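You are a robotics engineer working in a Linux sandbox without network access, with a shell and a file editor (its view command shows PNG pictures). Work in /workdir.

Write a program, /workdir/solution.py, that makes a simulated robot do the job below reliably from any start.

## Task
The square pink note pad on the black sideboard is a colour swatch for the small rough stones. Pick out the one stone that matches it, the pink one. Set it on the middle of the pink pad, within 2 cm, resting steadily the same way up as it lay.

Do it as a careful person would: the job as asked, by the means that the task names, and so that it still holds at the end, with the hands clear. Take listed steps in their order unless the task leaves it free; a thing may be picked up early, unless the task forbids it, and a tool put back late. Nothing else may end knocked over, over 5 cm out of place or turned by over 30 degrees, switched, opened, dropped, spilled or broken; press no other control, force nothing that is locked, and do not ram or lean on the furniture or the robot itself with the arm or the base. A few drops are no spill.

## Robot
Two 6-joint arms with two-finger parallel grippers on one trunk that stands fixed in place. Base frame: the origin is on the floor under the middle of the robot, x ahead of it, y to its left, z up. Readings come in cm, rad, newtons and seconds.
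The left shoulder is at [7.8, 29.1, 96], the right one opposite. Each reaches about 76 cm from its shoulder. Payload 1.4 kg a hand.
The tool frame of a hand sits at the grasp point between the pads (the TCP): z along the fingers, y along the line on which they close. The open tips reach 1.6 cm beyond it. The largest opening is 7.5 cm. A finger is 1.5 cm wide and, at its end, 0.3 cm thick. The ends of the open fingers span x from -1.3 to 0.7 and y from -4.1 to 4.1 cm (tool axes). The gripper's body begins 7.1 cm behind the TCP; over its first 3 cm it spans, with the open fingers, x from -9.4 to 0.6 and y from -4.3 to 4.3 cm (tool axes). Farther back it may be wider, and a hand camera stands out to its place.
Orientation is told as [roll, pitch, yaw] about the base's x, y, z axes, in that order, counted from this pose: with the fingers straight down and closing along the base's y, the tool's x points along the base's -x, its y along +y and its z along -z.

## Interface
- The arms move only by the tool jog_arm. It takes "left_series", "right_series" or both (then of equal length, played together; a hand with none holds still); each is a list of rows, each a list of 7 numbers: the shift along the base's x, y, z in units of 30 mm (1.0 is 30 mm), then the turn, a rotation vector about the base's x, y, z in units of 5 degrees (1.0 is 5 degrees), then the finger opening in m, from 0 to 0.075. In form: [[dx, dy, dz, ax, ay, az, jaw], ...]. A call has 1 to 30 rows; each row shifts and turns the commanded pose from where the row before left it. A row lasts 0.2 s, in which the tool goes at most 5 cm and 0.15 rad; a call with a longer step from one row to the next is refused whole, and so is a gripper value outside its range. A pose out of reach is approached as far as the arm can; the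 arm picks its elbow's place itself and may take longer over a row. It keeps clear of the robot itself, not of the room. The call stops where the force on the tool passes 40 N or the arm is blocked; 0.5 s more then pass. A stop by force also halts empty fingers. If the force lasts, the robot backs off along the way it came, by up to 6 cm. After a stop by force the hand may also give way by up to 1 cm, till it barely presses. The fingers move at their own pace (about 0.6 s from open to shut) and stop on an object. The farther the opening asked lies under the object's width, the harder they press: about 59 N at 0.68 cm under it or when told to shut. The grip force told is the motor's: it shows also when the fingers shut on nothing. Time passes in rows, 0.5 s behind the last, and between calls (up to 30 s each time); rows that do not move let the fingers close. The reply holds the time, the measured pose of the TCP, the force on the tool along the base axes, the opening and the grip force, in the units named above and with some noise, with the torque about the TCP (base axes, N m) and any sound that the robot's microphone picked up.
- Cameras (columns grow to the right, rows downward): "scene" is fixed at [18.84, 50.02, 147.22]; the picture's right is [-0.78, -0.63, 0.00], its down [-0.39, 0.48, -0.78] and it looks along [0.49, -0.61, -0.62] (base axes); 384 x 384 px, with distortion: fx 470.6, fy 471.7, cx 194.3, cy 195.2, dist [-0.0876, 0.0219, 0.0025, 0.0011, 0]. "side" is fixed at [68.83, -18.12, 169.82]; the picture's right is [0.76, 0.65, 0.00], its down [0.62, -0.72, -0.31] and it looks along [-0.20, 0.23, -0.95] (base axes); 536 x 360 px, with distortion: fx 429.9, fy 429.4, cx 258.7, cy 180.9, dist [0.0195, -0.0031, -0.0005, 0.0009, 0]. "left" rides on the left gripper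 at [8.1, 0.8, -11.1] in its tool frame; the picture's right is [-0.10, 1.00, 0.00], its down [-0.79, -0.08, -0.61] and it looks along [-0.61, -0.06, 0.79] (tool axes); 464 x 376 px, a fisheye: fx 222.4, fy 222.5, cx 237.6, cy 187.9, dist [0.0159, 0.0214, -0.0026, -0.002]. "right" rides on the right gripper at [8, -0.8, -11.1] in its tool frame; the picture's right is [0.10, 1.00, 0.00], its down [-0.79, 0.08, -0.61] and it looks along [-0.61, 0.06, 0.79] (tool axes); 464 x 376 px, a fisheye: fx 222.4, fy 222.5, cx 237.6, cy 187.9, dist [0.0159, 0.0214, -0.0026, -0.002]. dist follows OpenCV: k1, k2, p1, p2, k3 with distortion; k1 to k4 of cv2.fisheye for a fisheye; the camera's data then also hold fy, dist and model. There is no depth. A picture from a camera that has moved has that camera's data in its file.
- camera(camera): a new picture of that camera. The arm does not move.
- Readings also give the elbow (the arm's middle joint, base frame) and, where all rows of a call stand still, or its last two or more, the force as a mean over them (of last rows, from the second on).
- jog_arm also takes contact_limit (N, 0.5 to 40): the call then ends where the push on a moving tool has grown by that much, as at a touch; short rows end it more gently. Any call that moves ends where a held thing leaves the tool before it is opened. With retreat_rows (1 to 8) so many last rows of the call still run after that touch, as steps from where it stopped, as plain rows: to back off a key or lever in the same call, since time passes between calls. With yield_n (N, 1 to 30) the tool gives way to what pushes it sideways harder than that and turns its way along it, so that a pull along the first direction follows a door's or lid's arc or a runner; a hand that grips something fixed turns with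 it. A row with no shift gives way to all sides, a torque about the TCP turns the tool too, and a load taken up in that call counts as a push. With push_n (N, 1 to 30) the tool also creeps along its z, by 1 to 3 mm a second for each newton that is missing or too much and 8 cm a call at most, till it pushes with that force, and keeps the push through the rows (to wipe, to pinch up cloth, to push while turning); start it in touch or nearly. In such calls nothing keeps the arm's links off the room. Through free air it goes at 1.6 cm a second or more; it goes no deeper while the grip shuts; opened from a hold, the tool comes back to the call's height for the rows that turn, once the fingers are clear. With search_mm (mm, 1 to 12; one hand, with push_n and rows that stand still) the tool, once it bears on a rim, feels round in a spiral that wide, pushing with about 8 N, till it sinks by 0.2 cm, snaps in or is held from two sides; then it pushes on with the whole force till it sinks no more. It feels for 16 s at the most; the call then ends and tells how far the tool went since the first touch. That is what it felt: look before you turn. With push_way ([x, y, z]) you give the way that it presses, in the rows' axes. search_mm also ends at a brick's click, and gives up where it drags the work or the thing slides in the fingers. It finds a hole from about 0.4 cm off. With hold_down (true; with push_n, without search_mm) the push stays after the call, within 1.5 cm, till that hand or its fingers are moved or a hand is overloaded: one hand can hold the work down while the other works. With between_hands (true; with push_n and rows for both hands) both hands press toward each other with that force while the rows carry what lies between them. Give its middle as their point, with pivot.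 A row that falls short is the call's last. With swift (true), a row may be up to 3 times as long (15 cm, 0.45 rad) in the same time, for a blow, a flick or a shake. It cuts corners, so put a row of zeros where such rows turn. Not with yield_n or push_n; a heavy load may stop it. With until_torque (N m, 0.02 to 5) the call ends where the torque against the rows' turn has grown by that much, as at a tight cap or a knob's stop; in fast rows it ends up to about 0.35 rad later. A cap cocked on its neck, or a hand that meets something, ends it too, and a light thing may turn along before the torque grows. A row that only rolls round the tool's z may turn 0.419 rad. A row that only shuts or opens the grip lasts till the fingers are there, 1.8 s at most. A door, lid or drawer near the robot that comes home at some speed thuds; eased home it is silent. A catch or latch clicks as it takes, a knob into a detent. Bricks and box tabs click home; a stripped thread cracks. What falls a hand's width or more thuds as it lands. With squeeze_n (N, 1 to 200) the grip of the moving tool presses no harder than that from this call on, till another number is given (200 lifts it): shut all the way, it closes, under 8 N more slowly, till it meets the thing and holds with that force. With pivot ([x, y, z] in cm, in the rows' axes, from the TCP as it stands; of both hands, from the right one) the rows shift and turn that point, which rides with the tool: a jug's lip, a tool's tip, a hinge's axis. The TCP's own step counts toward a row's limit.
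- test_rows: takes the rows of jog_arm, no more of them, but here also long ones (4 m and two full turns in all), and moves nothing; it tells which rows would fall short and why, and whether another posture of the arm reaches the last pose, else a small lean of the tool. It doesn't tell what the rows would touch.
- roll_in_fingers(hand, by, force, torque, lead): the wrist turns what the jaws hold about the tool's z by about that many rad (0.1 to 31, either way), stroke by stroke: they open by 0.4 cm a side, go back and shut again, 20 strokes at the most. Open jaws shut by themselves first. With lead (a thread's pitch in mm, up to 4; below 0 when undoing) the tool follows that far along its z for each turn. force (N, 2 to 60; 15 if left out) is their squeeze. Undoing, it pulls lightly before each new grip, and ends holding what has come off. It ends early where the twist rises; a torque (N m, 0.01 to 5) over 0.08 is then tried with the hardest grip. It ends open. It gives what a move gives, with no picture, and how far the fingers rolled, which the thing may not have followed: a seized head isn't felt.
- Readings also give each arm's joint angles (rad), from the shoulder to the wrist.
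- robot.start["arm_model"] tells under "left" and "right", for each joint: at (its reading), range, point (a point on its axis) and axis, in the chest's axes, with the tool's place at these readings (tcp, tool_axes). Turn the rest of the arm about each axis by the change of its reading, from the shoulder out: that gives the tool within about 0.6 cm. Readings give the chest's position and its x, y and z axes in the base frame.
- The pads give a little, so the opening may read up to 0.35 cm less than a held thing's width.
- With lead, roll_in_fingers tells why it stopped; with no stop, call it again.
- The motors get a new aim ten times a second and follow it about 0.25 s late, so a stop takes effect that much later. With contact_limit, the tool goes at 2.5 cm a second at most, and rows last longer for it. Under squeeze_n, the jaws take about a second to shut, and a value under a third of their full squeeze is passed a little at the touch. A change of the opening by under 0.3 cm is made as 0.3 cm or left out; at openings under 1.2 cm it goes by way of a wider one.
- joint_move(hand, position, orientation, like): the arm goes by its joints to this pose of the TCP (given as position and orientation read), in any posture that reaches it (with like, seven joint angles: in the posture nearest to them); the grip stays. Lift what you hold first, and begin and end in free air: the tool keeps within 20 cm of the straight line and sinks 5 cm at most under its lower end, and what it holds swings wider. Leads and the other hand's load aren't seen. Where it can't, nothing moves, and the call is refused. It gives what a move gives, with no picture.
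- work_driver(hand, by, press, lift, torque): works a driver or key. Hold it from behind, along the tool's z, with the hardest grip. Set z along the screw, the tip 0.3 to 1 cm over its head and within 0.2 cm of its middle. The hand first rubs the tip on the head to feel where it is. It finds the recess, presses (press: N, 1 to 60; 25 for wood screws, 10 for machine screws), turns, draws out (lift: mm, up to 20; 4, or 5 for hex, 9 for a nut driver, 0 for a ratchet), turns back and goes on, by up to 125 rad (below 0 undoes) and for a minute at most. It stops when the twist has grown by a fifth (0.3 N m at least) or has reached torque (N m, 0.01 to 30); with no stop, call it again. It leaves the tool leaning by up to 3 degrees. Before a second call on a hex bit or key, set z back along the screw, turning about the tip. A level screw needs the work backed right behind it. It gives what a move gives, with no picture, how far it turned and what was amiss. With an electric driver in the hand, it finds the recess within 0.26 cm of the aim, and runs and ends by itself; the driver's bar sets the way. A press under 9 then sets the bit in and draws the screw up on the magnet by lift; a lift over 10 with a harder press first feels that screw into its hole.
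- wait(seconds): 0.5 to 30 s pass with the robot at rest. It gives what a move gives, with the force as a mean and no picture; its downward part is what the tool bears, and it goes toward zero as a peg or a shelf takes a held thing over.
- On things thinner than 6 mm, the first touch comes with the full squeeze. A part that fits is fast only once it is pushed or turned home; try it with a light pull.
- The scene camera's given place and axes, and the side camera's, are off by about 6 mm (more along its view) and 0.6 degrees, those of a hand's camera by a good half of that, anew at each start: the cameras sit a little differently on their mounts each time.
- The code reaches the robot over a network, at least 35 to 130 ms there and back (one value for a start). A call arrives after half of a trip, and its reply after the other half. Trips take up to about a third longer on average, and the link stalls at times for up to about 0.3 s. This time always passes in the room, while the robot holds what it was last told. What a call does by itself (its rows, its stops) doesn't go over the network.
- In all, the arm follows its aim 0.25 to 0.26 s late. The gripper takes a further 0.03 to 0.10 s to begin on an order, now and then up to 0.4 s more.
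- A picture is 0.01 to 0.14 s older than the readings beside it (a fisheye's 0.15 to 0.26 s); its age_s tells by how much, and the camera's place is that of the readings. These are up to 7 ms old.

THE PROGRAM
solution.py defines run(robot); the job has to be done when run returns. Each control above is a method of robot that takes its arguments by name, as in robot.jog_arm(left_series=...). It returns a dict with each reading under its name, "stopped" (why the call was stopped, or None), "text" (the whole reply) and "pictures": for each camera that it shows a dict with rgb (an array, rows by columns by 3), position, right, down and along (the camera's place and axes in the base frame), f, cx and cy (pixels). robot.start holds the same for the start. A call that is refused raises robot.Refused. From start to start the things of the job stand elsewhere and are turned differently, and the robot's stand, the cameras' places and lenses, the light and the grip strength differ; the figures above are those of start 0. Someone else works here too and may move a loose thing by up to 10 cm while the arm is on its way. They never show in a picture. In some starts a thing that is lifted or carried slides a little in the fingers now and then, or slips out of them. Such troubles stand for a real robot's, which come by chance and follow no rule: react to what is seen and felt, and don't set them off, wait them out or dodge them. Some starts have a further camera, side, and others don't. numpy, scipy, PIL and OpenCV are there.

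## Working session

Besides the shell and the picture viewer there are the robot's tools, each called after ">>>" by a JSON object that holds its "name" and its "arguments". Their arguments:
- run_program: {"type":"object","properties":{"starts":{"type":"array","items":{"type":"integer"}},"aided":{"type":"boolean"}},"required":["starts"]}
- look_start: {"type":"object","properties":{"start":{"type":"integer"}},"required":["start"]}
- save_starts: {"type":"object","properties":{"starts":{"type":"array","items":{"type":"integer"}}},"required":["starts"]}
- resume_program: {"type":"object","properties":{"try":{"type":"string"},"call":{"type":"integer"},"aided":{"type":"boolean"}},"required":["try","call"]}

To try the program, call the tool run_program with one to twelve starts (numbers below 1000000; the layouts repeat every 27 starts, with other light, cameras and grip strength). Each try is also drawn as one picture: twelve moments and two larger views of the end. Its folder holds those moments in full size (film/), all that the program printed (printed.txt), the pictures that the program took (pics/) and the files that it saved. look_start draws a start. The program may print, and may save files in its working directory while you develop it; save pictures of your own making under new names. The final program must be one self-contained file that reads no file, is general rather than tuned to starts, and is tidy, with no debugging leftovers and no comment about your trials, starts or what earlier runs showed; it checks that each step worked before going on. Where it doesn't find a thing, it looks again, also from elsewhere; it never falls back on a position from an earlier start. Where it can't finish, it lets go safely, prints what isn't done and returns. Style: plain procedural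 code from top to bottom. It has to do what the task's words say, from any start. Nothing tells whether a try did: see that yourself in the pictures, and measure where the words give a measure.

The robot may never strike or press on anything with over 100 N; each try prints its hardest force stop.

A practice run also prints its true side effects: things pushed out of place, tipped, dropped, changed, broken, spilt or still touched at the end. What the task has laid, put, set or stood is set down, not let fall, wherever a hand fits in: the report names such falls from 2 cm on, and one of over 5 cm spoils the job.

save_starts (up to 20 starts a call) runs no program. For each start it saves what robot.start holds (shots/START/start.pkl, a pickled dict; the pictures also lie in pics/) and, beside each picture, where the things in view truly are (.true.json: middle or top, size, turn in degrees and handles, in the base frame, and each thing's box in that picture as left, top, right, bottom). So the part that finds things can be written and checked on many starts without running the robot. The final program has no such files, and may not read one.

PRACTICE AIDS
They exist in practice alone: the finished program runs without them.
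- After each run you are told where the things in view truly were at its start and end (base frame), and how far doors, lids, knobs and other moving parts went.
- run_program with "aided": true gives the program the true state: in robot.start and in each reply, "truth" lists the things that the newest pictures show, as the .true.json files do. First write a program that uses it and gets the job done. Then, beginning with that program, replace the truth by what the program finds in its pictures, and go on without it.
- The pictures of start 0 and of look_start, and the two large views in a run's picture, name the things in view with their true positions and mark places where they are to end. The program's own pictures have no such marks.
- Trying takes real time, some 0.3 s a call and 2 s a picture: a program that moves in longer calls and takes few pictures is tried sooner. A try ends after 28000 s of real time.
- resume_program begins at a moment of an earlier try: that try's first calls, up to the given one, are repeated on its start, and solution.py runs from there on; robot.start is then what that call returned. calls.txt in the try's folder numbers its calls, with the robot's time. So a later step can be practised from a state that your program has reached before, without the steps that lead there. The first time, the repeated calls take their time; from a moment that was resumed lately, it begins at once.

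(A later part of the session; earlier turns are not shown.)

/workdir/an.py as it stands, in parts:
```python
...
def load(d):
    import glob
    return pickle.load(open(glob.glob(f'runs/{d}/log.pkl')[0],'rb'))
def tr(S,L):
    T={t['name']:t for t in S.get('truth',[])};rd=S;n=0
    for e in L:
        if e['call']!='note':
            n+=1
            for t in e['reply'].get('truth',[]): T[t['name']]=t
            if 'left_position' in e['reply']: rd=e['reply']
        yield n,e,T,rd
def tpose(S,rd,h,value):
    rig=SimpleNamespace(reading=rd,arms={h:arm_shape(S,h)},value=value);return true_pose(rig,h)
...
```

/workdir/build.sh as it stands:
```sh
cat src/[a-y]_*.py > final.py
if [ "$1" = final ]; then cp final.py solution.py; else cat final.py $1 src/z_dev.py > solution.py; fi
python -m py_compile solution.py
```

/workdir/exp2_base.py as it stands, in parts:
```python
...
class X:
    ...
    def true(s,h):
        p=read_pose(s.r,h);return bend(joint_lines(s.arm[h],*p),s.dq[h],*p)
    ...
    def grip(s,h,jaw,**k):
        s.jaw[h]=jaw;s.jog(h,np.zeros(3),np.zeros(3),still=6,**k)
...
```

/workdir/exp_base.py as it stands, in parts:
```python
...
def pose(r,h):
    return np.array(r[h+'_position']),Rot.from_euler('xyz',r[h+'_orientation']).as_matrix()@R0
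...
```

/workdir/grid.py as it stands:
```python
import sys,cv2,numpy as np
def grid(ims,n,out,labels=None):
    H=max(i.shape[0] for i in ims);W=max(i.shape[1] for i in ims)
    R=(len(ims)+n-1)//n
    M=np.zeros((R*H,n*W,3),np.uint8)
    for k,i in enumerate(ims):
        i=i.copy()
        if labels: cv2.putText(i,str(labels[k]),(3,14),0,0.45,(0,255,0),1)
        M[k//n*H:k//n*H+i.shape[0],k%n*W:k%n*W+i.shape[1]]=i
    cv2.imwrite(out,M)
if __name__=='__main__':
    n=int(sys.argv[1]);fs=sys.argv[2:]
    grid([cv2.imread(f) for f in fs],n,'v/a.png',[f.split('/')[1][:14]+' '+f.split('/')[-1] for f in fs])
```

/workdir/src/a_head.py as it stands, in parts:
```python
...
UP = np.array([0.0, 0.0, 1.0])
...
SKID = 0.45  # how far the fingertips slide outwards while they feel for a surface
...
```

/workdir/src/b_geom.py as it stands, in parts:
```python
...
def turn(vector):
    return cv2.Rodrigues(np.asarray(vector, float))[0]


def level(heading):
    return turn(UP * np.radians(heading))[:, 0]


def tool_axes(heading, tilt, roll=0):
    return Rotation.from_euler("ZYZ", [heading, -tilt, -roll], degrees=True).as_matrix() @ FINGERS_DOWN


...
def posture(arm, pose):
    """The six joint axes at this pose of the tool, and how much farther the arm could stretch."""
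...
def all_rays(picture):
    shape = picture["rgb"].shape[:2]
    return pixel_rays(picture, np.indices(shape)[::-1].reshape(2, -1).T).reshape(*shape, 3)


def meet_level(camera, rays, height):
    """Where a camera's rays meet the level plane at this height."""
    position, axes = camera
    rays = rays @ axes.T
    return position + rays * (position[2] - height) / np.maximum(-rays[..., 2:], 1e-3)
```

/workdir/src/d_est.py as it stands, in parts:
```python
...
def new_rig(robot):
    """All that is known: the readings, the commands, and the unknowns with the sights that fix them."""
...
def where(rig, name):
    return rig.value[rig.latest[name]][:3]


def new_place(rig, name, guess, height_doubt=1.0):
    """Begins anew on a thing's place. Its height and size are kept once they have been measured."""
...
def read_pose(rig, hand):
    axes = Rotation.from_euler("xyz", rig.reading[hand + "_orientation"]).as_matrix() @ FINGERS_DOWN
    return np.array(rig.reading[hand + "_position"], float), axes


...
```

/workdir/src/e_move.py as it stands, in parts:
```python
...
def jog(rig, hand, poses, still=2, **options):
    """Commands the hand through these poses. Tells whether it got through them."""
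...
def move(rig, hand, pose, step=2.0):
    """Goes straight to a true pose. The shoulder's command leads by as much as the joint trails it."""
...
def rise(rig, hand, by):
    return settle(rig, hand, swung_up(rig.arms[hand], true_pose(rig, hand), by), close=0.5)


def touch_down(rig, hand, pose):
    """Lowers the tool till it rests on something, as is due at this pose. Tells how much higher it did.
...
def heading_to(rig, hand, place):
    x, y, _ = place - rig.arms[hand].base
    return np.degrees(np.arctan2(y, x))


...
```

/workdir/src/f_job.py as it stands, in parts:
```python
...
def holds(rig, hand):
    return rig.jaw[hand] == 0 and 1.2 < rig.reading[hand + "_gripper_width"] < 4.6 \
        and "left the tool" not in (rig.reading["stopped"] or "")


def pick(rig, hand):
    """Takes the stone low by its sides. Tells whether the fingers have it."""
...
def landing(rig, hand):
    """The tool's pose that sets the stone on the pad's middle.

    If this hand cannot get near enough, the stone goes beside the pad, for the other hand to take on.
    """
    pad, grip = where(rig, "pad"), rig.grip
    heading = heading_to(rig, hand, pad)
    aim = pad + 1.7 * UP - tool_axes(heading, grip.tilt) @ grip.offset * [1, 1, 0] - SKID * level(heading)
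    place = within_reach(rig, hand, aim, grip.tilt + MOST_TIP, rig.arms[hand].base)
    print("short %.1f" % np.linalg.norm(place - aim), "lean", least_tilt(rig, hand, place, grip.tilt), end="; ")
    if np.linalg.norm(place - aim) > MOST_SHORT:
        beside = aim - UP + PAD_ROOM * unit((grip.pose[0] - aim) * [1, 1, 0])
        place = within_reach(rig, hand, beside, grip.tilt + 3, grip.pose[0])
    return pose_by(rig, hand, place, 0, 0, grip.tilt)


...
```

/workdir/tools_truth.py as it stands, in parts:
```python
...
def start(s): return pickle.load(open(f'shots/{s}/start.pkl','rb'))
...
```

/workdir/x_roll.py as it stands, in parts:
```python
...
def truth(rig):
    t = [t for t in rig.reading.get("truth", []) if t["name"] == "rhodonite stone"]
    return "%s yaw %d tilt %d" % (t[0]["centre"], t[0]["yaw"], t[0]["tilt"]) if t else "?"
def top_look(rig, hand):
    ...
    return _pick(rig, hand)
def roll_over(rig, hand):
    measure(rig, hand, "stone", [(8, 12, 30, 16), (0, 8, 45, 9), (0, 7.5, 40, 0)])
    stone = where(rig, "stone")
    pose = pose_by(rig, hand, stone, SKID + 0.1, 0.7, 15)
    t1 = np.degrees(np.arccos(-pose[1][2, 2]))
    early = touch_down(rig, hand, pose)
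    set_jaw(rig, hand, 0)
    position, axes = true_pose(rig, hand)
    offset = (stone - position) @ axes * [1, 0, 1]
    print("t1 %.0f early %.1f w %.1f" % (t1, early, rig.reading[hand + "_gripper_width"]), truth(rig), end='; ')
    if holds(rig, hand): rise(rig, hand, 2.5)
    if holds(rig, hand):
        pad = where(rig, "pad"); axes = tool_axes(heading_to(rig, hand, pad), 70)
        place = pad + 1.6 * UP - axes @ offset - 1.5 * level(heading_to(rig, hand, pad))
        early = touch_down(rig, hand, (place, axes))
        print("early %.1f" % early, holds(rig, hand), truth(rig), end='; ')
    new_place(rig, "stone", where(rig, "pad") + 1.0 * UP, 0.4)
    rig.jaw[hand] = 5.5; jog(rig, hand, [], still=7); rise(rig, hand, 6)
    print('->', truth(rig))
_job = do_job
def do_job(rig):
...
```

```bash
cd /workdir && python - <<'E'
from an import *
np.set_printoptions(precision=2)
for d in('023_start43','023_start39','023_start37'):
    S,L=load(d);L=[e for e in L if e.get('name')!='face'];E=[(n,e,dict(T),rd) for n,e,T,rd in tr(S,L)];k=0
    for i,(n,e,T,rd) in enumerate(E):
        if e['call']=='jog_arm' and e['stack'].endswith('roll_over/set_jaw/jog'):
            k+=1
            if k>3: break
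            j=max(j for j in range(i) if E[j][1]['call']=='camera');T0=E[j][2];n1,e1,T1,rd1=E[i-1]
            v=e['value'];p,R=tpose(S,rd1,'right',v);Z=turn(UP*np.arctan2(p[1]+30,p[0]-6))
            st,pd=v[e['latest']['stone']],v[e['latest']['pad']]
            c=lambda T,k='rhodonite stone':np.array(T[k]['centre'])
            print(d,n,'cam',E[j][0],'stone err',(st-c(T0))@Z,'pad err',(pd[:3]-c(T0,'sticky notes')-[0,0,.5])@Z,'tcp-est',(p-st)@Z,'moved by touch',((c(T1)-c(T0))@Z)[:2],'by close',((c(T)-c(T1))@Z)[:2],rd['right_gripper_width'],np.degrees(v['right joints']).round(1))
E
python an.py 023_start43 j 62 80 2>&1 | cut -c1-170; cp runs/023_start43/film.png v/a.png; ls runs/023_start43/film | head -20
```

```text
023_start43 72 cam 61 stone err [-1.41  0.64 -0.89] pad err [-1.14  0.46 -1.09] tcp-est [-0.66  0.12  0.65] moved by touch [0.00 0.00] by close [0.54 0.40] 2.31 [ 1.10  2.00 -1.10  2.20  1.80 -2.20]
023_start43 104 cam 87 stone err [-1.81  0.66 -0.72] pad err [-1.14  0.54 -1.19] tcp-est [-0.53  0.08  0.55] moved by touch [0.00 0.00] by close [2.10 0.40] 0.0 [ 1.00  1.70 -0.60  1.90  1.50 -2.20]
023_start43 129 cam 116 stone err [-1.89  0.70 -0.76] pad err [-1.23  0.52 -1.33] tcp-est [-0.60  0.12  0.60] moved by touch [0.00 0.00] by close [1.16 0.08] 0.0 [ 1.00  1.70 -0.60  2.00  1.40 -2.20]
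023_start39 74 cam 62 stone err [-1.38  0.17 -0.16] pad err [-1.07  0.07 -0.35] tcp-est [-0.48 -0.28  0.77] moved by touch [0.00 0.00] by close [ 1.80 -0.27] 0.0 [-1.00  1.30 -1.10  3.60 -1.90  2.40]
023_start39 99 cam 88 stone err [-2.19  0.63 -0.03] pad err [-1.62  0.79 -0.40] tcp-est [-0.68  0.19  0.36] moved by touch [0.00 0.00] by close [1.20 0.45] 0.0 [-1.10  1.20 -0.70  3.60 -2.10  2.70]
023_start39 126 cam 116 stone err [-1.71  0.08 -0.68] pad err [-0.88  0.15 -0.39] tcp-est [-0.51 -0.19  0.83] moved by touch [0.00 0.00] by close [0.66 0.11] 2.4 [-1.20  1.80 -1.70  4.60 -2.20  2.60]
023_start37 78 cam 66 stone err [-0.52  0.21 -0.12] pad err [-0.25  0.15 -0.09] tcp-est [-0.47  0.16  0.97] moved by touch [0.00 0.00] by close [-0.15 -0.16] 2.98 [ 0.10 -0.00  0.10  1.10 -1.00 -4.50]
023_start37 124 cam 109 stone err [-1.00  0.24 -0.06] pad err [-0.32  0.06 -0.12] tcp-est [-0.62  0.20  0.96] moved by touch [0.00 0.00] by close [-0.07  0.12] 2.98 [-0.10 -0.20  0.30  0.90 -1.20 -4.50]
023_start37 167 cam 155 stone err [-1.17  0.20 -0.00] pad err [-0.41 -0.03 -0.15] tcp-est [-0.47  0.13  0.98] moved by touch [0.00 0.00] by close [-0.17  0.15] 2.91 [-0.20 -0.60  0.80  0.60 -1.20 -4.60]
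62 r roll_over/touch_down/settle [53.8 -6.1 85.7] t18 w 6.0 lag [-0.0 -0.2 -0.6] st [55.5, -6.2, 84.0] 0  
63 r roll_over/touch_down [53.7 -6.2 85.3] t17 w 6.0 lag [-0.0 -0.2 -0.7] st [55.5, -6.2, 84.0] 0  
64 r roll_over/touch_down [53.5 -6.3 84.8] t16 w 6.0 lag [ 0.0 -0.1 -0.7] st [55.5, -6.2, 84.0] 0  
65 r roll_over/touch_down [53.5 -6.3 84.4] t16 w 6.0 lag [-0.0 -0.2 -0.7] st [55.5, -6.2, 84.0] 0  
66 r roll_over/touch_down [53.3 -6.4 83.8] t15 w 6.0 lag [ 0.1 -0.1 -0.6] st [55.5, -6.2, 84.0] 0  
67 r roll_over/touch_down [53.4 -6.4 83.7] t15 w 6.0 lag [-0.1 -0.2 -0.9] st [55.5, -6.2, 84.0] 0  
68 r roll_over/touch_down [53.4 -6.4 83.7] t15 w 6.0 lag [-0.2 -0.2 -1.3] st [55.5, -6.2, 84.0] 0  
69 r roll_over/touch_down [53.4 -6.4 83.7] t15 w 6.0 lag [-0.3 -0.3 -1.7] st [55.5, -6.2, 84.0] 0  
70 r roll_over/touch_down [53.4 -6.4 83.6] t15 w 6.0 lag [-0.4 -0.3 -2.2] st [55.5, -6.2, 84.0] 0  
71 r roll_over/touch_down [53.3 -6.4 83.8] t15 w 6.0 lag [ 0.1  0.0 -0.1] st [55.5, -6.2, 84.0] 0  
72 r roll_over/set_jaw [53.4 -6.4 84.3] t15 w 2.31 lag [-0.0 -0.0 -0.6] st [55.8, -5.6, 84.1] 9  
73 r roll_over/rise/settle [53.8 -6.2 86.3] t17 w 0.95 lag [0.2 0.1 1.3] st [55.9, -5.7, 84.0] 0 stopped in row 3 (right hand): the held thing left the tool; 
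74 r roll_over [53.6 -6.2 86.3] t17 w 5.47 lag [ 0.2 -0.0  0.0] st [55.9, -5.7, 84.0] 0  
75 r roll_over/rise/settle [54.2 -5.9 92.0] t23 w 5.47 lag [0.2 0.1 1.2] st [55.9, -5.7, 84.0] 0  
76 r survey/measure [ 40.9 -12.8 100.0] t30 w 5.98 lag [-0.1 -0.3  0.4] st [55.9, -5.7, 84.0] 0  
78 r survey/measure [ 45.9 -10.3  95.3] t34 w 5.98 lag [0.4 0.0 0.0] st [55.9, -5.7, 84.0] 0  
80 r top_look/measure [51.3 -0.0 89.4] t40 w 5.98 lag [ 0.0  0.1 -0.2] st [55.9, -5.7, 84.0] 0  
00_0s.png
01_29s.png
02_54s.png
03_83s.png
04_111s.png
05_144s.png
06_184s.png
07_238s.png
08_303s.png
09_404s.png
10_502s.png
11_597s.png
```

```bash
cd /workdir && cat > ik.py <<'E'
from an import *
import json,glob
def q67(arm,pose):
    j=posture(arm,pose);R=pose[1];b=j.ways[4];side=j.ways[1]
    return j.slack,np.degrees(np.arcsin(R[:,2]@side)),np.degrees(np.arctan2(b@R[:,1],-(b@R[:,0]) if 0 else b@R[:,0]))
if __name__=='__main__':
  seen=[]
  for s in range(27):
    S=pickle.load(open(f'shots/{s}/start.pkl','rb'));rig=new_rig(SimpleNamespace(start=S));arm=rig.arms['right']
    if s==0: print(q67(arm,read_pose(rig,'right')),np.degrees(S['right_joint angles']))
    T=[t for f in glob.glob(f'shots/{s}/pics/*.true.json') for t in (lambda x:x if isinstance(x,list) else x.get('things',x))(json.load(open(f))) if t['name']=='sticky notes']
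    c=np.array(T[0]['centre'])+[0,0,2.3];h=heading_to(rig,'right',c)
    seen.append((np.linalg.norm((c-arm.base)[:2]),s,c,[np.round(q67(arm,(c,tool_axes(h+f,t))),1) for f,t in((110,-35),(115,-38),(120,-38))]))
  for x in sorted(seen,key=lambda x:x[0])[::2]: print('%.1f'%x[0],x[1],x[2],*x[3])
E
python ik.py
```

```text
(np.float64(9.292306958946561), np.float64(-0.26471189592010214), np.float64(-41.30043458178259)) [41.5 12.0  0.0 83.6 84.1 90.2 41.3]
45.8 8 [ 48.0 -11.8  84.8] [ 10.2 -34.9  94.1] [ 12.0 -37.6  99.8] [ 13.6 -36.9 106.4]
51.7 22 [ 55.3 -14.3  84.8] [  4.7 -34.8  96.5] [  6.5 -37.3 102.5] [  8.2 -36.5 109.0]
54.4 23 [ 59.1 -18.1  84.8] [  2.2 -34.8  97.4] [  4.0 -37.2 103.5] [  5.7 -36.3 110.0]
55.0 16 [55.6 -6.3 84.8] [  1.7 -34.8  97.6] [  3.5 -37.2 103.6] [  5.2 -36.3 110.2]
55.3 9 [ 59.8 -17.3  84.8] [  1.4 -34.8  97.7] [  3.3 -37.2 103.8] [  4.9 -36.2 110.3]
55.8 13 [ 59.4 -13.8  84.8] [  0.9 -34.7  97.9] [  2.8 -37.2 103.9] [  4.4 -36.2 110.4]
56.3 26 [ 60.8 -17.0  84.8] [  0.4 -34.7  98.0] [  2.3 -37.2 104.1] [  3.9 -36.2 110.6]
56.7 1 [ 60.0 -12.9  84.8] [  0.1 -34.7  98.1] [  2.0 -37.1 104.2] [  3.6 -36.2 110.7]
57.8 11 [ 62.3 -17.0  84.8] [ -1.0 -34.7  98.5] [  0.9 -37.1 104.5] [  2.5 -36.1 111.1]
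58.0 3 [60.2 -9.5 84.8] [ -1.1 -34.7  98.5] [  0.7 -37.1 104.6] [  2.4 -36.1 111.1]
58.2 2 [ 61.9 -13.7  84.8] [ -1.4 -34.7  98.6] [  0.5 -37.1 104.7] [  2.1 -36.1 111.2]
59.4 12 [ 62.6 -12.0  84.8] [ -2.5 -34.7  98.9] [ -0.6 -37.0 105.0] [  1.0 -36.0 111.5]
59.9 15 [60.9 -6.0 84.8] [ -3.0 -34.7  99.1] [ -1.1 -37.0 105.2] [  0.5 -36.0 111.7]
61.5 18 [62.7 -6.3 84.8] [ -4.4 -34.6  99.5] [ -2.6 -37.0 105.6] [ -0.9 -35.9 112.1]
```

```bash
cd /workdir && python - <<'E'
s=open('x_roll.py').read()
a=s.index('def roll_over');b=s.index('_job = do_job')
s=s[:a]+'''def roll_over(rig, hand):
    rig.tilt = 58
    ok = pick(rig, hand)
    print("w %.1f" % rig.reading[hand + "_gripper_width"], truth(rig), end='; ')
    if ok: rise(rig, hand, 4)
    if holds(rig, hand):
        pad = where(rig, "pad"); axes = tool_axes(heading_to(rig, hand, pad) + 119, -38)
        place = pad + 1.6 * UP - axes @ rig.grip.offset - SKID * level(heading_to(rig, hand, pad))
        move(rig, hand, (place + 4 * UP, axes))
        early = touch_down(rig, hand, (place, axes))
        print("early %.1f" % early, holds(rig, hand), truth(rig), end='; ')
    new_place(rig, "stone", where(rig, "pad") + 1.0 * UP, 0.4)
    rig.jaw[hand] = 5.5; jog(rig, hand, [], still=7); rise(rig, hand, 6)
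    print('->', truth(rig))
'''+s[b:]
s=s.replace('''"%s yaw %d tilt %d" % (t[0]["centre"], t[0]["yaw"], t[0]["tilt"])''','''"%s T%d" % (t[0]["centre"][:2], t[0]["tilt"])''')
open('x_roll.py','w').write(s)
E
sed -i 's/"short %.1f" % np.linalg.norm(place - aim), "lean", least_tilt(rig, hand, place, grip.tilt)/"short %.1f" % np.linalg.norm(place - aim)/' src/f_job.py; sh build.sh x_roll.py
```

```text
(no output)
```

>>> {"name": "run_program", "arguments": {"starts": [39,37,43], "aided": true}}

```text
start 39: the program ran to its end; ended at 764 s after 350 calls; force stops 0; side effects: none; picture: runs/024_start39/film.png
truly, at the start (base frame, cm): rhodonite stone middle [66.4, 16.1, 83.5], turned -144.0 degrees; sticky notes middle [62.6, -12.0, 82.5], turned 59.0 degrees; quartz stone middle [64.7, 11.1, 83.5], turned -72.0 degrees; coral piece middle [63.4, 31.3, 86.8], turned -90.0 degrees; malachite stone middle [59.5, -30.0, 82.9], turned -90.0 degrees; stone dish middle [69.0, 12.5, 83.9], turned -90.0 degrees; quartz stone middle [69.0, 8.0, 83.7], turned 0.0 degrees
truly, at the end (base frame, cm): rhodonite stone middle [61.8, -13.0, 84.0], turned 70.0 degrees; sticky notes middle [61.1, -13.6, 82.5], turned 59.0 degrees; malachite stone middle [59.5, -30.0, 82.9], turned -90.0 degrees; coral piece middle [63.4, 31.3, 86.8], turned -90.0 degrees; table flag middle [66.5, -35.7, 105.5], turned 40.0 degrees; pyrite cluster middle [62.8, -42.5, 83.9], turned -90.0 degrees; small pot middle [60.5, -53.0, 85.1], turned -90.0 degrees
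truly, parts that move: salt lamp switch turns from 0 (shut) to 50 (open) degrees: 50 at the start, 50 to 50 on the way, 50 at the end; black sideboard top drawer slides from 0 (shut) to 280 (open) mm: 0 at the start, 0 to 0 on the way, 0 at the end
pick left 50 w4.3 early 0.1; short 0.0; early 0.0; off 0.3
pick right 58 w6.0 early -0.1; w 3.0 [62.9, -12.6] T0; early 0.9 True [63.3, -12.2] T100; -> [63.4, -13.2] T69
pick right 58 w6.0 early -0.0; w 1.8 [63.0, -13.4] T88; early 0.5 True [62.2, -11.7] T91; -> [62.5, -10.0] T0
pick right 58 w6.0 early -0.2; w 3.0 [62.5, -10.0] T6; early 0.6 True [62.8, -12.8] T99; -> [63.0, -13.0] T93
pick right 58 w6.0 early -0.3; w 3.3 [62.8, -12.9] T93; early 0.3 True [62.2, -12.4] T47; -> [63.1, -11.5] T0
pick right 58 w6.0 early -0.1; w 3.4 [63.1, -11.6] T0; early 0.3 True [62.5, -12.5] T101; -> [62.0, -12.6] T117
pick right 58 w6.0 early -0.1; w 1.9 [62.4, -13.0] T95; early 1.0 True [61.9, -12.2] T86; -> [61.8, -12.5] T87
pick right 58 w6.0 early -0.1; w 2.5 [61.7, -12.4] T87; early 0.4 True [62.2, -12.4] T34; -> [61.8, -13.0] T0
MOVED pad [-1.18 -1.04  0.05] t 726.9;

start 37: the program ran to its end; ended at 725 s after 314 calls; force stops 0; side effects: rhodonite tipped; picture: runs/024_start37/film.png
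truly, at the start (base frame, cm): rhodonite stone middle [66.4, 16.1, 83.5], turned -144.0 degrees; sticky notes middle [59.3, -15.8, 82.5], turned -18.0 degrees; quartz stone middle [64.7, 11.1, 83.5], turned -72.0 degrees; coral piece middle [63.4, 31.3, 86.8], turned -90.0 degrees; malachite stone middle [59.5, -30.0, 82.9], turned -90.0 degrees; stone dish middle [69.0, 12.5, 83.9], turned -90.0 degrees; quartz stone middle [69.0, 8.0, 83.7], turned 0.0 degrees
truly, at the end (base frame, cm): rhodonite stone middle [58.1, -16.9, 84.3], turned -40.0 degrees; sticky notes middle [58.6, -17.2, 82.5], turned -16.0 degrees; malachite stone middle [59.5, -30.0, 82.9], turned -90.0 degrees; coral piece middle [63.4, 31.3, 86.8], turned -90.0 degrees; table flag middle [66.5, -35.7, 105.5], turned 40.0 degrees; pyrite cluster middle [62.8, -42.5, 83.9], turned -90.0 degrees; small pot middle [60.5, -53.0, 85.1], turned -90.0 degrees
truly, parts that move: salt lamp switch turns from 0 (shut) to 50 (open) degrees: 50 at the start, 50 to 50 on the way, 50 at the end; black sideboard top drawer slides from 0 (shut) to 280 (open) mm: 0 at the start, 0 to 0 on the way, 0 at the end
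pick left 50 w4.2 early 0.0; short 0.0; early -0.1; off 0.3
pick right 58 w6.0 early 0.2; w 2.9 [59.7, -15.7] T2; early 0.7 True [59.3, -16.1] T98; -> [59.4, -17.0] T69
pick right 58 w6.0 early 0.2; w 3.1 [59.4, -16.9] T69; early 0.8 True [58.7, -15.7] T64; -> [60.3, -16.2] T0
pick right 58 w6.0 early 0.2; w 3.3 [60.3, -16.4] T0; early 0.7 True [59.0, -15.9] T99; -> [58.3, -16.0] T117
pick right 58 w6.0 early 0.0; w 2.1 [58.8, -16.4] T102; early 1.4 True [59.1, -16.0] T86; -> [58.3, -16.8] T87
MOVED pad [-0.83 -1.18  0.04] t 412.8; pick right 58 w6.0 early 0.1; w 2.5 [58.4, -16.9] T87; early 1.3 True [58.3, -16.9] T37; -> [57.8, -17.4] T0
pick right 58 w6.0 early 0.2; w 3.2 [57.8, -17.4] T0; early 0.9 True [58.2, -16.8] T105; -> [58.3, -16.7] T117
pick right 58 w6.0 early 0.3; w 2.1 [58.8, -17.3] T103; early 1.7 True [58.1, -16.8] T85; -> [58.1, -16.9] T87

start 43: the program ran to its end; ended at 731 s after 324 calls; force stops 0; side effects: rhodonite tipped; picture: runs/024_start43/film.png
truly, at the start (base frame, cm): rhodonite stone middle [61.4, 16.1, 83.5], turned -144.0 degrees; sticky notes middle [55.6, -6.3, 82.5], turned 87.0 degrees; quartz stone middle [59.7, 11.1, 83.5], turned -72.0 degrees; coral piece middle [58.4, 31.3, 86.8], turned -90.0 degrees; stone dish middle [64.0, 12.5, 83.9], turned -90.0 degrees; quartz stone middle [64.0, 8.0, 83.7], turned 0.0 degrees; malachite stone middle [54.5, -30.0, 82.9], turned -90.0 degrees; obsidian stone middle [66.6, 16.1, 83.6], turned 144.0 degrees; agate stone middle [68.3, 11.1, 83.4], turned 72.0 degrees
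truly, at the end (base frame, cm): rhodonite stone middle [55.2, -5.6, 84.1], turned -173.0 degrees; sticky notes middle [55.3, -7.0, 82.5], turned 89.0 degrees; malachite stone middle [54.5, -30.0, 82.9], turned -90.0 degrees; coral piece middle [58.4, 31.3, 86.8], turned -90.0 degrees; table flag middle [61.5, -35.7, 105.5], turned 40.0 degrees; pyrite cluster middle [57.9, -42.5, 83.9], turned -90.0 degrees; small pot middle [55.5, -53.0, 85.1], turned -90.0 degrees; quartz stone middle [59.7, 11.1, 83.5], turned -72.0 degrees; table flag middle [63.5, -51.2, 105.5], turned 40.0 degrees; stone dish middle [64.0, 12.5, 83.9], turned -90.0 degrees
truly, parts that move: salt lamp switch turns from 0 (shut) to 50 (open) degrees: 50 at the start, 50 to 50 on the way, 50 at the end; black sideboard top drawer slides from 0 (shut) to 280 (open) mm: 0 at the start, 0 to 0 on the way, 0 at the end
pick left 50 w4.3 early 0.5; short 0.0; early 0.4; off 0.2
pick right 58 w6.0 early -0.2; w 3.0 [55.4, -6.0] T0; early 1.2 True [55.5, -6.4] T100; -> [55.2, -7.2] T87
pick right 58 w6.0 early 0.1; w 1.9 [55.2, -7.3] T90; early 0.6 True [54.4, -6.3] T91; -> [55.4, -4.5] T0
pick right 58 w6.0 early -0.0; w 3.5 [55.4, -4.5] T0; early inf False [55.6, -6.7] T100; -> [56.4, -6.4] T69
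pick right 58 w6.0 early 0.3; w 3.2 [56.3, -6.3] T69; early 1.1 True [54.5, -6.3] T62; -> [55.9, -6.7] T0
pick right 58 w6.0 early 0.5; w 3.3 [55.9, -6.8] T0; early 1.5 True [55.0, -6.2] T100; -> [53.2, -5.4] T169
pick right 58 w6.0 early 0.4; w 3.1 [53.2, -6.3] T174; early 1.4 True [54.9, -6.0] T76; -> [55.0, -6.6] T93
pick right 58 w6.0 early 0.5; w 1.8 [53.9, -6.7] T90; early 1.6 True [54.3, -5.8] T85; -> [55.2, -5.6] T117
```

```bash
cd /workdir && ls runs | tail -8 && cat > t_face.py <<'E'
from an import *
from grid import grid
import glob,os
np.set_printoptions(precision=2)
G=lambda k,d:float(os.environ.get(k,d))
def faces(d):
    S,L=load(d);out=[]
    for n,e,T,rd in tr(S,L):
        if e.get('name')=='face': out.append((n,e,T['rhodonite stone']['tilt']))
    return out
def rect(e,img,half=2.6,step=.065):
    spots=meet_level(e['camera'],all_rays(e['picture']),e['stone'][2]+.6)[...,:2]-e['stone'][:2]
    near=np.abs(spots).max(axis=2)<half+.4
    return griddata(spots[near],img[near],tuple(np.mgrid[-half:half:step,-half:half:step]),fill_value=0).astype(np.float32)
if __name__=='__main__':
    ims=[];lab=[];D={}
    for a in sys.argv[1:]:
        for f in sorted(glob.glob('runs/'+a)):
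            d=f[5:];D[d]=[]
            for n,e,t in faces(d):
                r=rect(e,e['picture']['rgb'].astype(np.float32));D[d].append((n,t,r))
                ims.append(cv2.resize(np.clip(r[...,::-1]*200/np.percentile(r,98),0,255).astype(np.uint8),(124,124),interpolation=cv2.INTER_CUBIC));lab.append(f'{d[-2:]} T{t}')
    try: old=pickle.load(open('faces.pkl','rb'))
    except Exception: old={}
    old.update(D);pickle.dump(old,open('faces.pkl','wb'));grid(ims[:54],9,'v/a.png',lab[:54])
E
python t_face.py '024*' '023*'
```

```text
022_start39
022_start44
023_start37
023_start39
023_start43
024_start37
024_start39
024_start43
```

View /workdir/v/a.png

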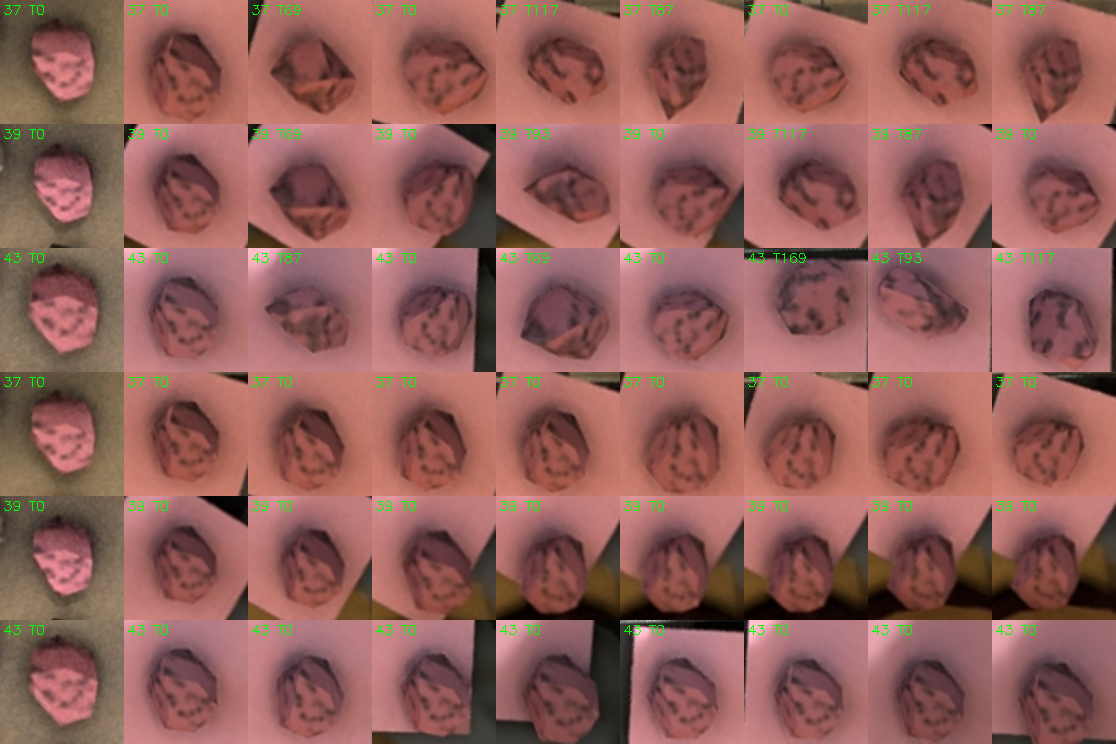

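```bash
cd /workdir && cat > t_ncc.py <<'E'
import pickle,numpy as np,cv2,itertools,sys
D=pickle.load(open('faces.pkl','rb'));step=.065
def feat(r,kind,s0,s1):
    L=np.log(r+8)
    x={'r':L[...,0],'g':L[...,1],'c':L[...,0]-L[...,1],'rc':2*L[...,0]-L[...,1]}[kind]
    x=cv2.GaussianBlur(x,(0,0),s0/step)
    if s1>0: return x-cv2.GaussianBlur(x,(0,0),s1/step)
    k=cv2.getStructuringElement(cv2.MORPH_ELLIPSE,(2*int(-s1/step)+1,)*2)
    return x-cv2.morphologyEx(x,cv2.MORPH_CLOSE,k)
def score(a,b,rad,shift=.9,stretch=(1,)):
    n=a.shape[0];c=n//2;R=int(rad/step);S=int(shift/step);yy,xx=np.mgrid[-R:R+1,-R:R+1];m=(np.hypot(yy,xx)<=R).astype(np.float32)
    t=a[c-R:c+R+1,c-R:c+R+1];best=-1
    for sc in stretch:
      for ang in range(0,360,6):
        w=cv2.warpAffine(b,cv2.getRotationMatrix2D((c,c),ang,sc),(n,n))[c-R-S:c+R+S+1,c-R-S:c+R+S+1]
        best=max(best,np.nanmax(cv2.matchTemplate(w,t,cv2.TM_CCOEFF_NORMED,mask=m)))
    return best
def ev(kind,s0,s1,rad,stretch=(1,),show=False):
    P=[];N=[]
    for d,F in D.items():
        ref=feat(F[0][2],kind,s0,s1);row=[]
        for n,t,r in F[1:]:
            s=score(ref,feat(r,kind,s0,s1),rad,stretch=stretch);(P if t<30 else N).append(s);row.append('%d:%.2f'%(t,s))
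        if show: print(d,*row)
    print(kind,s0,s1,rad,stretch,'pos min %.2f p10 %.2f med %.2f | neg med %.2f max %.2f'%(min(P),np.percentile(P,10),np.median(P),np.median(N),max(N)),flush=True)
if __name__=='__main__':
    for kind,(s0,s1),rad in itertools.product(('r','c','rc'),((.04,.2),(.05,-.25)),(.9,1.15)): ev(kind,s0,s1,rad)
E
time python t_ncc.py; python - <<'E'
from t_face import *
for d in('024_start37','024_start39','024_start43'):
    print([(np.round(e['camera'][0]-e['stone']).tolist()) for n,e,t in faces(d)[:3]])
E
```

```text
r 0.04 0.2 0.9 (1,) pos min 0.50 p10 0.54 med 0.84 | neg med 0.57 max 0.68
r 0.04 0.2 1.15 (1,) pos min 0.41 p10 0.45 med 0.72 | neg med 0.45 max 0.52
r 0.05 -0.25 0.9 (1,) pos min 0.50 p10 0.54 med 0.87 | neg med 0.59 max 0.63
r 0.05 -0.25 1.15 (1,) pos min 0.45 p10 0.49 med 0.74 | neg med 0.54 max 0.60
c 0.04 0.2 0.9 (1,) pos min 0.32 p10 0.35 med 0.40 | neg med 0.38 max 0.44
c 0.04 0.2 1.15 (1,) pos min 0.29 p10 0.33 med 0.40 | neg med 0.40 max 0.46
c 0.05 -0.25 0.9 (1,) pos min 0.35 p10 0.38 med 0.46 | neg med 0.42 max 0.47
c 0.05 -0.25 1.15 (1,) pos min 0.29 p10 0.32 med 0.36 | neg med 0.36 max 0.40
rc 0.04 0.2 0.9 (1,) pos min 0.49 p10 0.57 med 0.84 | neg med 0.60 max 0.66
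rc 0.04 0.2 1.15 (1,) pos min 0.43 p10 0.48 med 0.71 | neg med 0.45 max 0.55
rc 0.05 -0.25 0.9 (1,) pos min 0.49 p10 0.52 med 0.83 | neg med 0.59 max 0.67
rc 0.05 -0.25 1.15 (1,) pos min 0.44 p10 0.48 med 0.73 | neg med 0.54 max 0.63
[[-5.0, 1.0, 17.0], [-3.0, -3.0, 17.0], [-3.0, -3.0, 18.0]]
[[-5.0, 1.0, 17.0], [-3.0, -2.0, 16.0], [-4.0, -3.0, 18.0]]
[[-4.0, 2.0, 17.0], [-2.0, -3.0, 16.0], [-3.0, -3.0, 17.0]]
real	0m36.892s
user	0m36.977s
sys	0m0.008s
```

```bash
cd /workdir && python - <<'E'
from t_ncc import *
ev('r',.04,.2,.9,show=True)
ev('r',.04,.2,1.0,(.88,.94,1,1.07,1.14),show=True)
E
```

```text
024_start37 0:0.83 69:0.57 0:0.56 117:0.62 87:0.56 0:0.56 117:0.58 87:0.57
024_start39 0:0.84 69:0.48 0:0.66 93:0.49 0:0.51 117:0.56 87:0.56 0:0.50
024_start43 0:0.89 87:0.55 0:0.84 69:0.68 0:0.54 169:0.56 93:0.60 117:0.58
023_start37 0:0.93 0:0.92 0:0.94 0:0.89 0:0.54 0:0.56 0:0.50 0:0.71
023_start39 0:0.81 0:0.88 0:0.85 0:0.82 0:0.85 0:0.78 0:0.59 0:0.57
023_start43 0:0.93 0:0.91 0:0.88 0:0.94 0:0.87 0:0.89 0:0.87 0:0.91
r 0.04 0.2 0.9 (1,) pos min 0.50 p10 0.54 med 0.84 | neg med 0.57 max 0.68
024_start37 0:0.84 69:0.53 0:0.48 117:0.52 87:0.57 0:0.49 117:0.49 87:0.58
024_start39 0:0.75 69:0.48 0:0.64 93:0.49 0:0.48 117:0.51 87:0.54 0:0.48
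024_start43 0:0.95 87:0.55 0:0.90 69:0.57 0:0.50 169:0.53 93:0.57 117:0.52
023_start37 0:0.87 0:0.84 0:0.85 0:0.86 0:0.64 0:0.69 0:0.58 0:0.72
023_start39 0:0.76 0:0.79 0:0.82 0:0.77 0:0.80 0:0.74 0:0.59 0:0.54
023_start43 0:0.96 0:0.93 0:0.95 0:0.94 0:0.94 0:0.92 0:0.93 0:0.90
r 0.04 0.2 1.0 (0.88, 0.94, 1, 1.07, 1.14) pos min 0.48 p10 0.49 med 0.79 | neg med 0.53 max 0.58
```

```bash
cd /workdir && sed -i 's/half=2.6/half=3.3/' t_face.py && python t_face.py '024*' '023*' && sed -i 's/shift=.9/shift=1.9/' t_ncc.py && python - <<'E'
from t_ncc import *
ev('r',.04,.2,.9,show=True)
ev('r',.04,.2,1.05)
ev('r',.04,.15,1.0)
ev('r',.05,-.25,1.0)
ev('rc',.04,.2,1.0)
E
```

```text
024_start37 0:0.84 69:0.56 0:0.74 117:0.60 87:0.55 0:0.82 117:0.58 87:0.57
024_start39 0:0.84 69:0.49 0:0.68 93:0.53 0:0.67 117:0.55 87:0.56 0:0.81
024_start43 0:0.91 87:0.56 0:0.87 69:0.66 0:0.84 169:0.56 93:0.59 117:0.57
023_start37 0:0.94 0:0.92 0:0.94 0:0.92 0:0.89 0:0.89 0:0.83 0:0.85
023_start39 0:0.81 0:0.88 0:0.86 0:0.80 0:0.83 0:0.80 0:0.61 0:0.58
023_start43 0:0.92 0:0.91 0:0.89 0:0.95 0:0.88 0:0.90 0:0.88 0:0.94
r 0.04 0.2 0.9 (1,) pos min 0.58 p10 0.70 med 0.87 | neg med 0.56 max 0.66
r 0.04 0.2 1.05 (1,) pos min 0.50 p10 0.60 med 0.78 | neg med 0.51 max 0.54
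r 0.04 0.15 1.0 (1,) pos min 0.54 p10 0.64 med 0.80 | neg med 0.51 max 0.53
r 0.05 -0.25 1.0 (1,) pos min 0.64 p10 0.73 med 0.82 | neg med 0.59 max 0.65
rc 0.04 0.2 1.0 (1,) pos min 0.47 p10 0.63 med 0.79 | neg med 0.55 max 0.59
```

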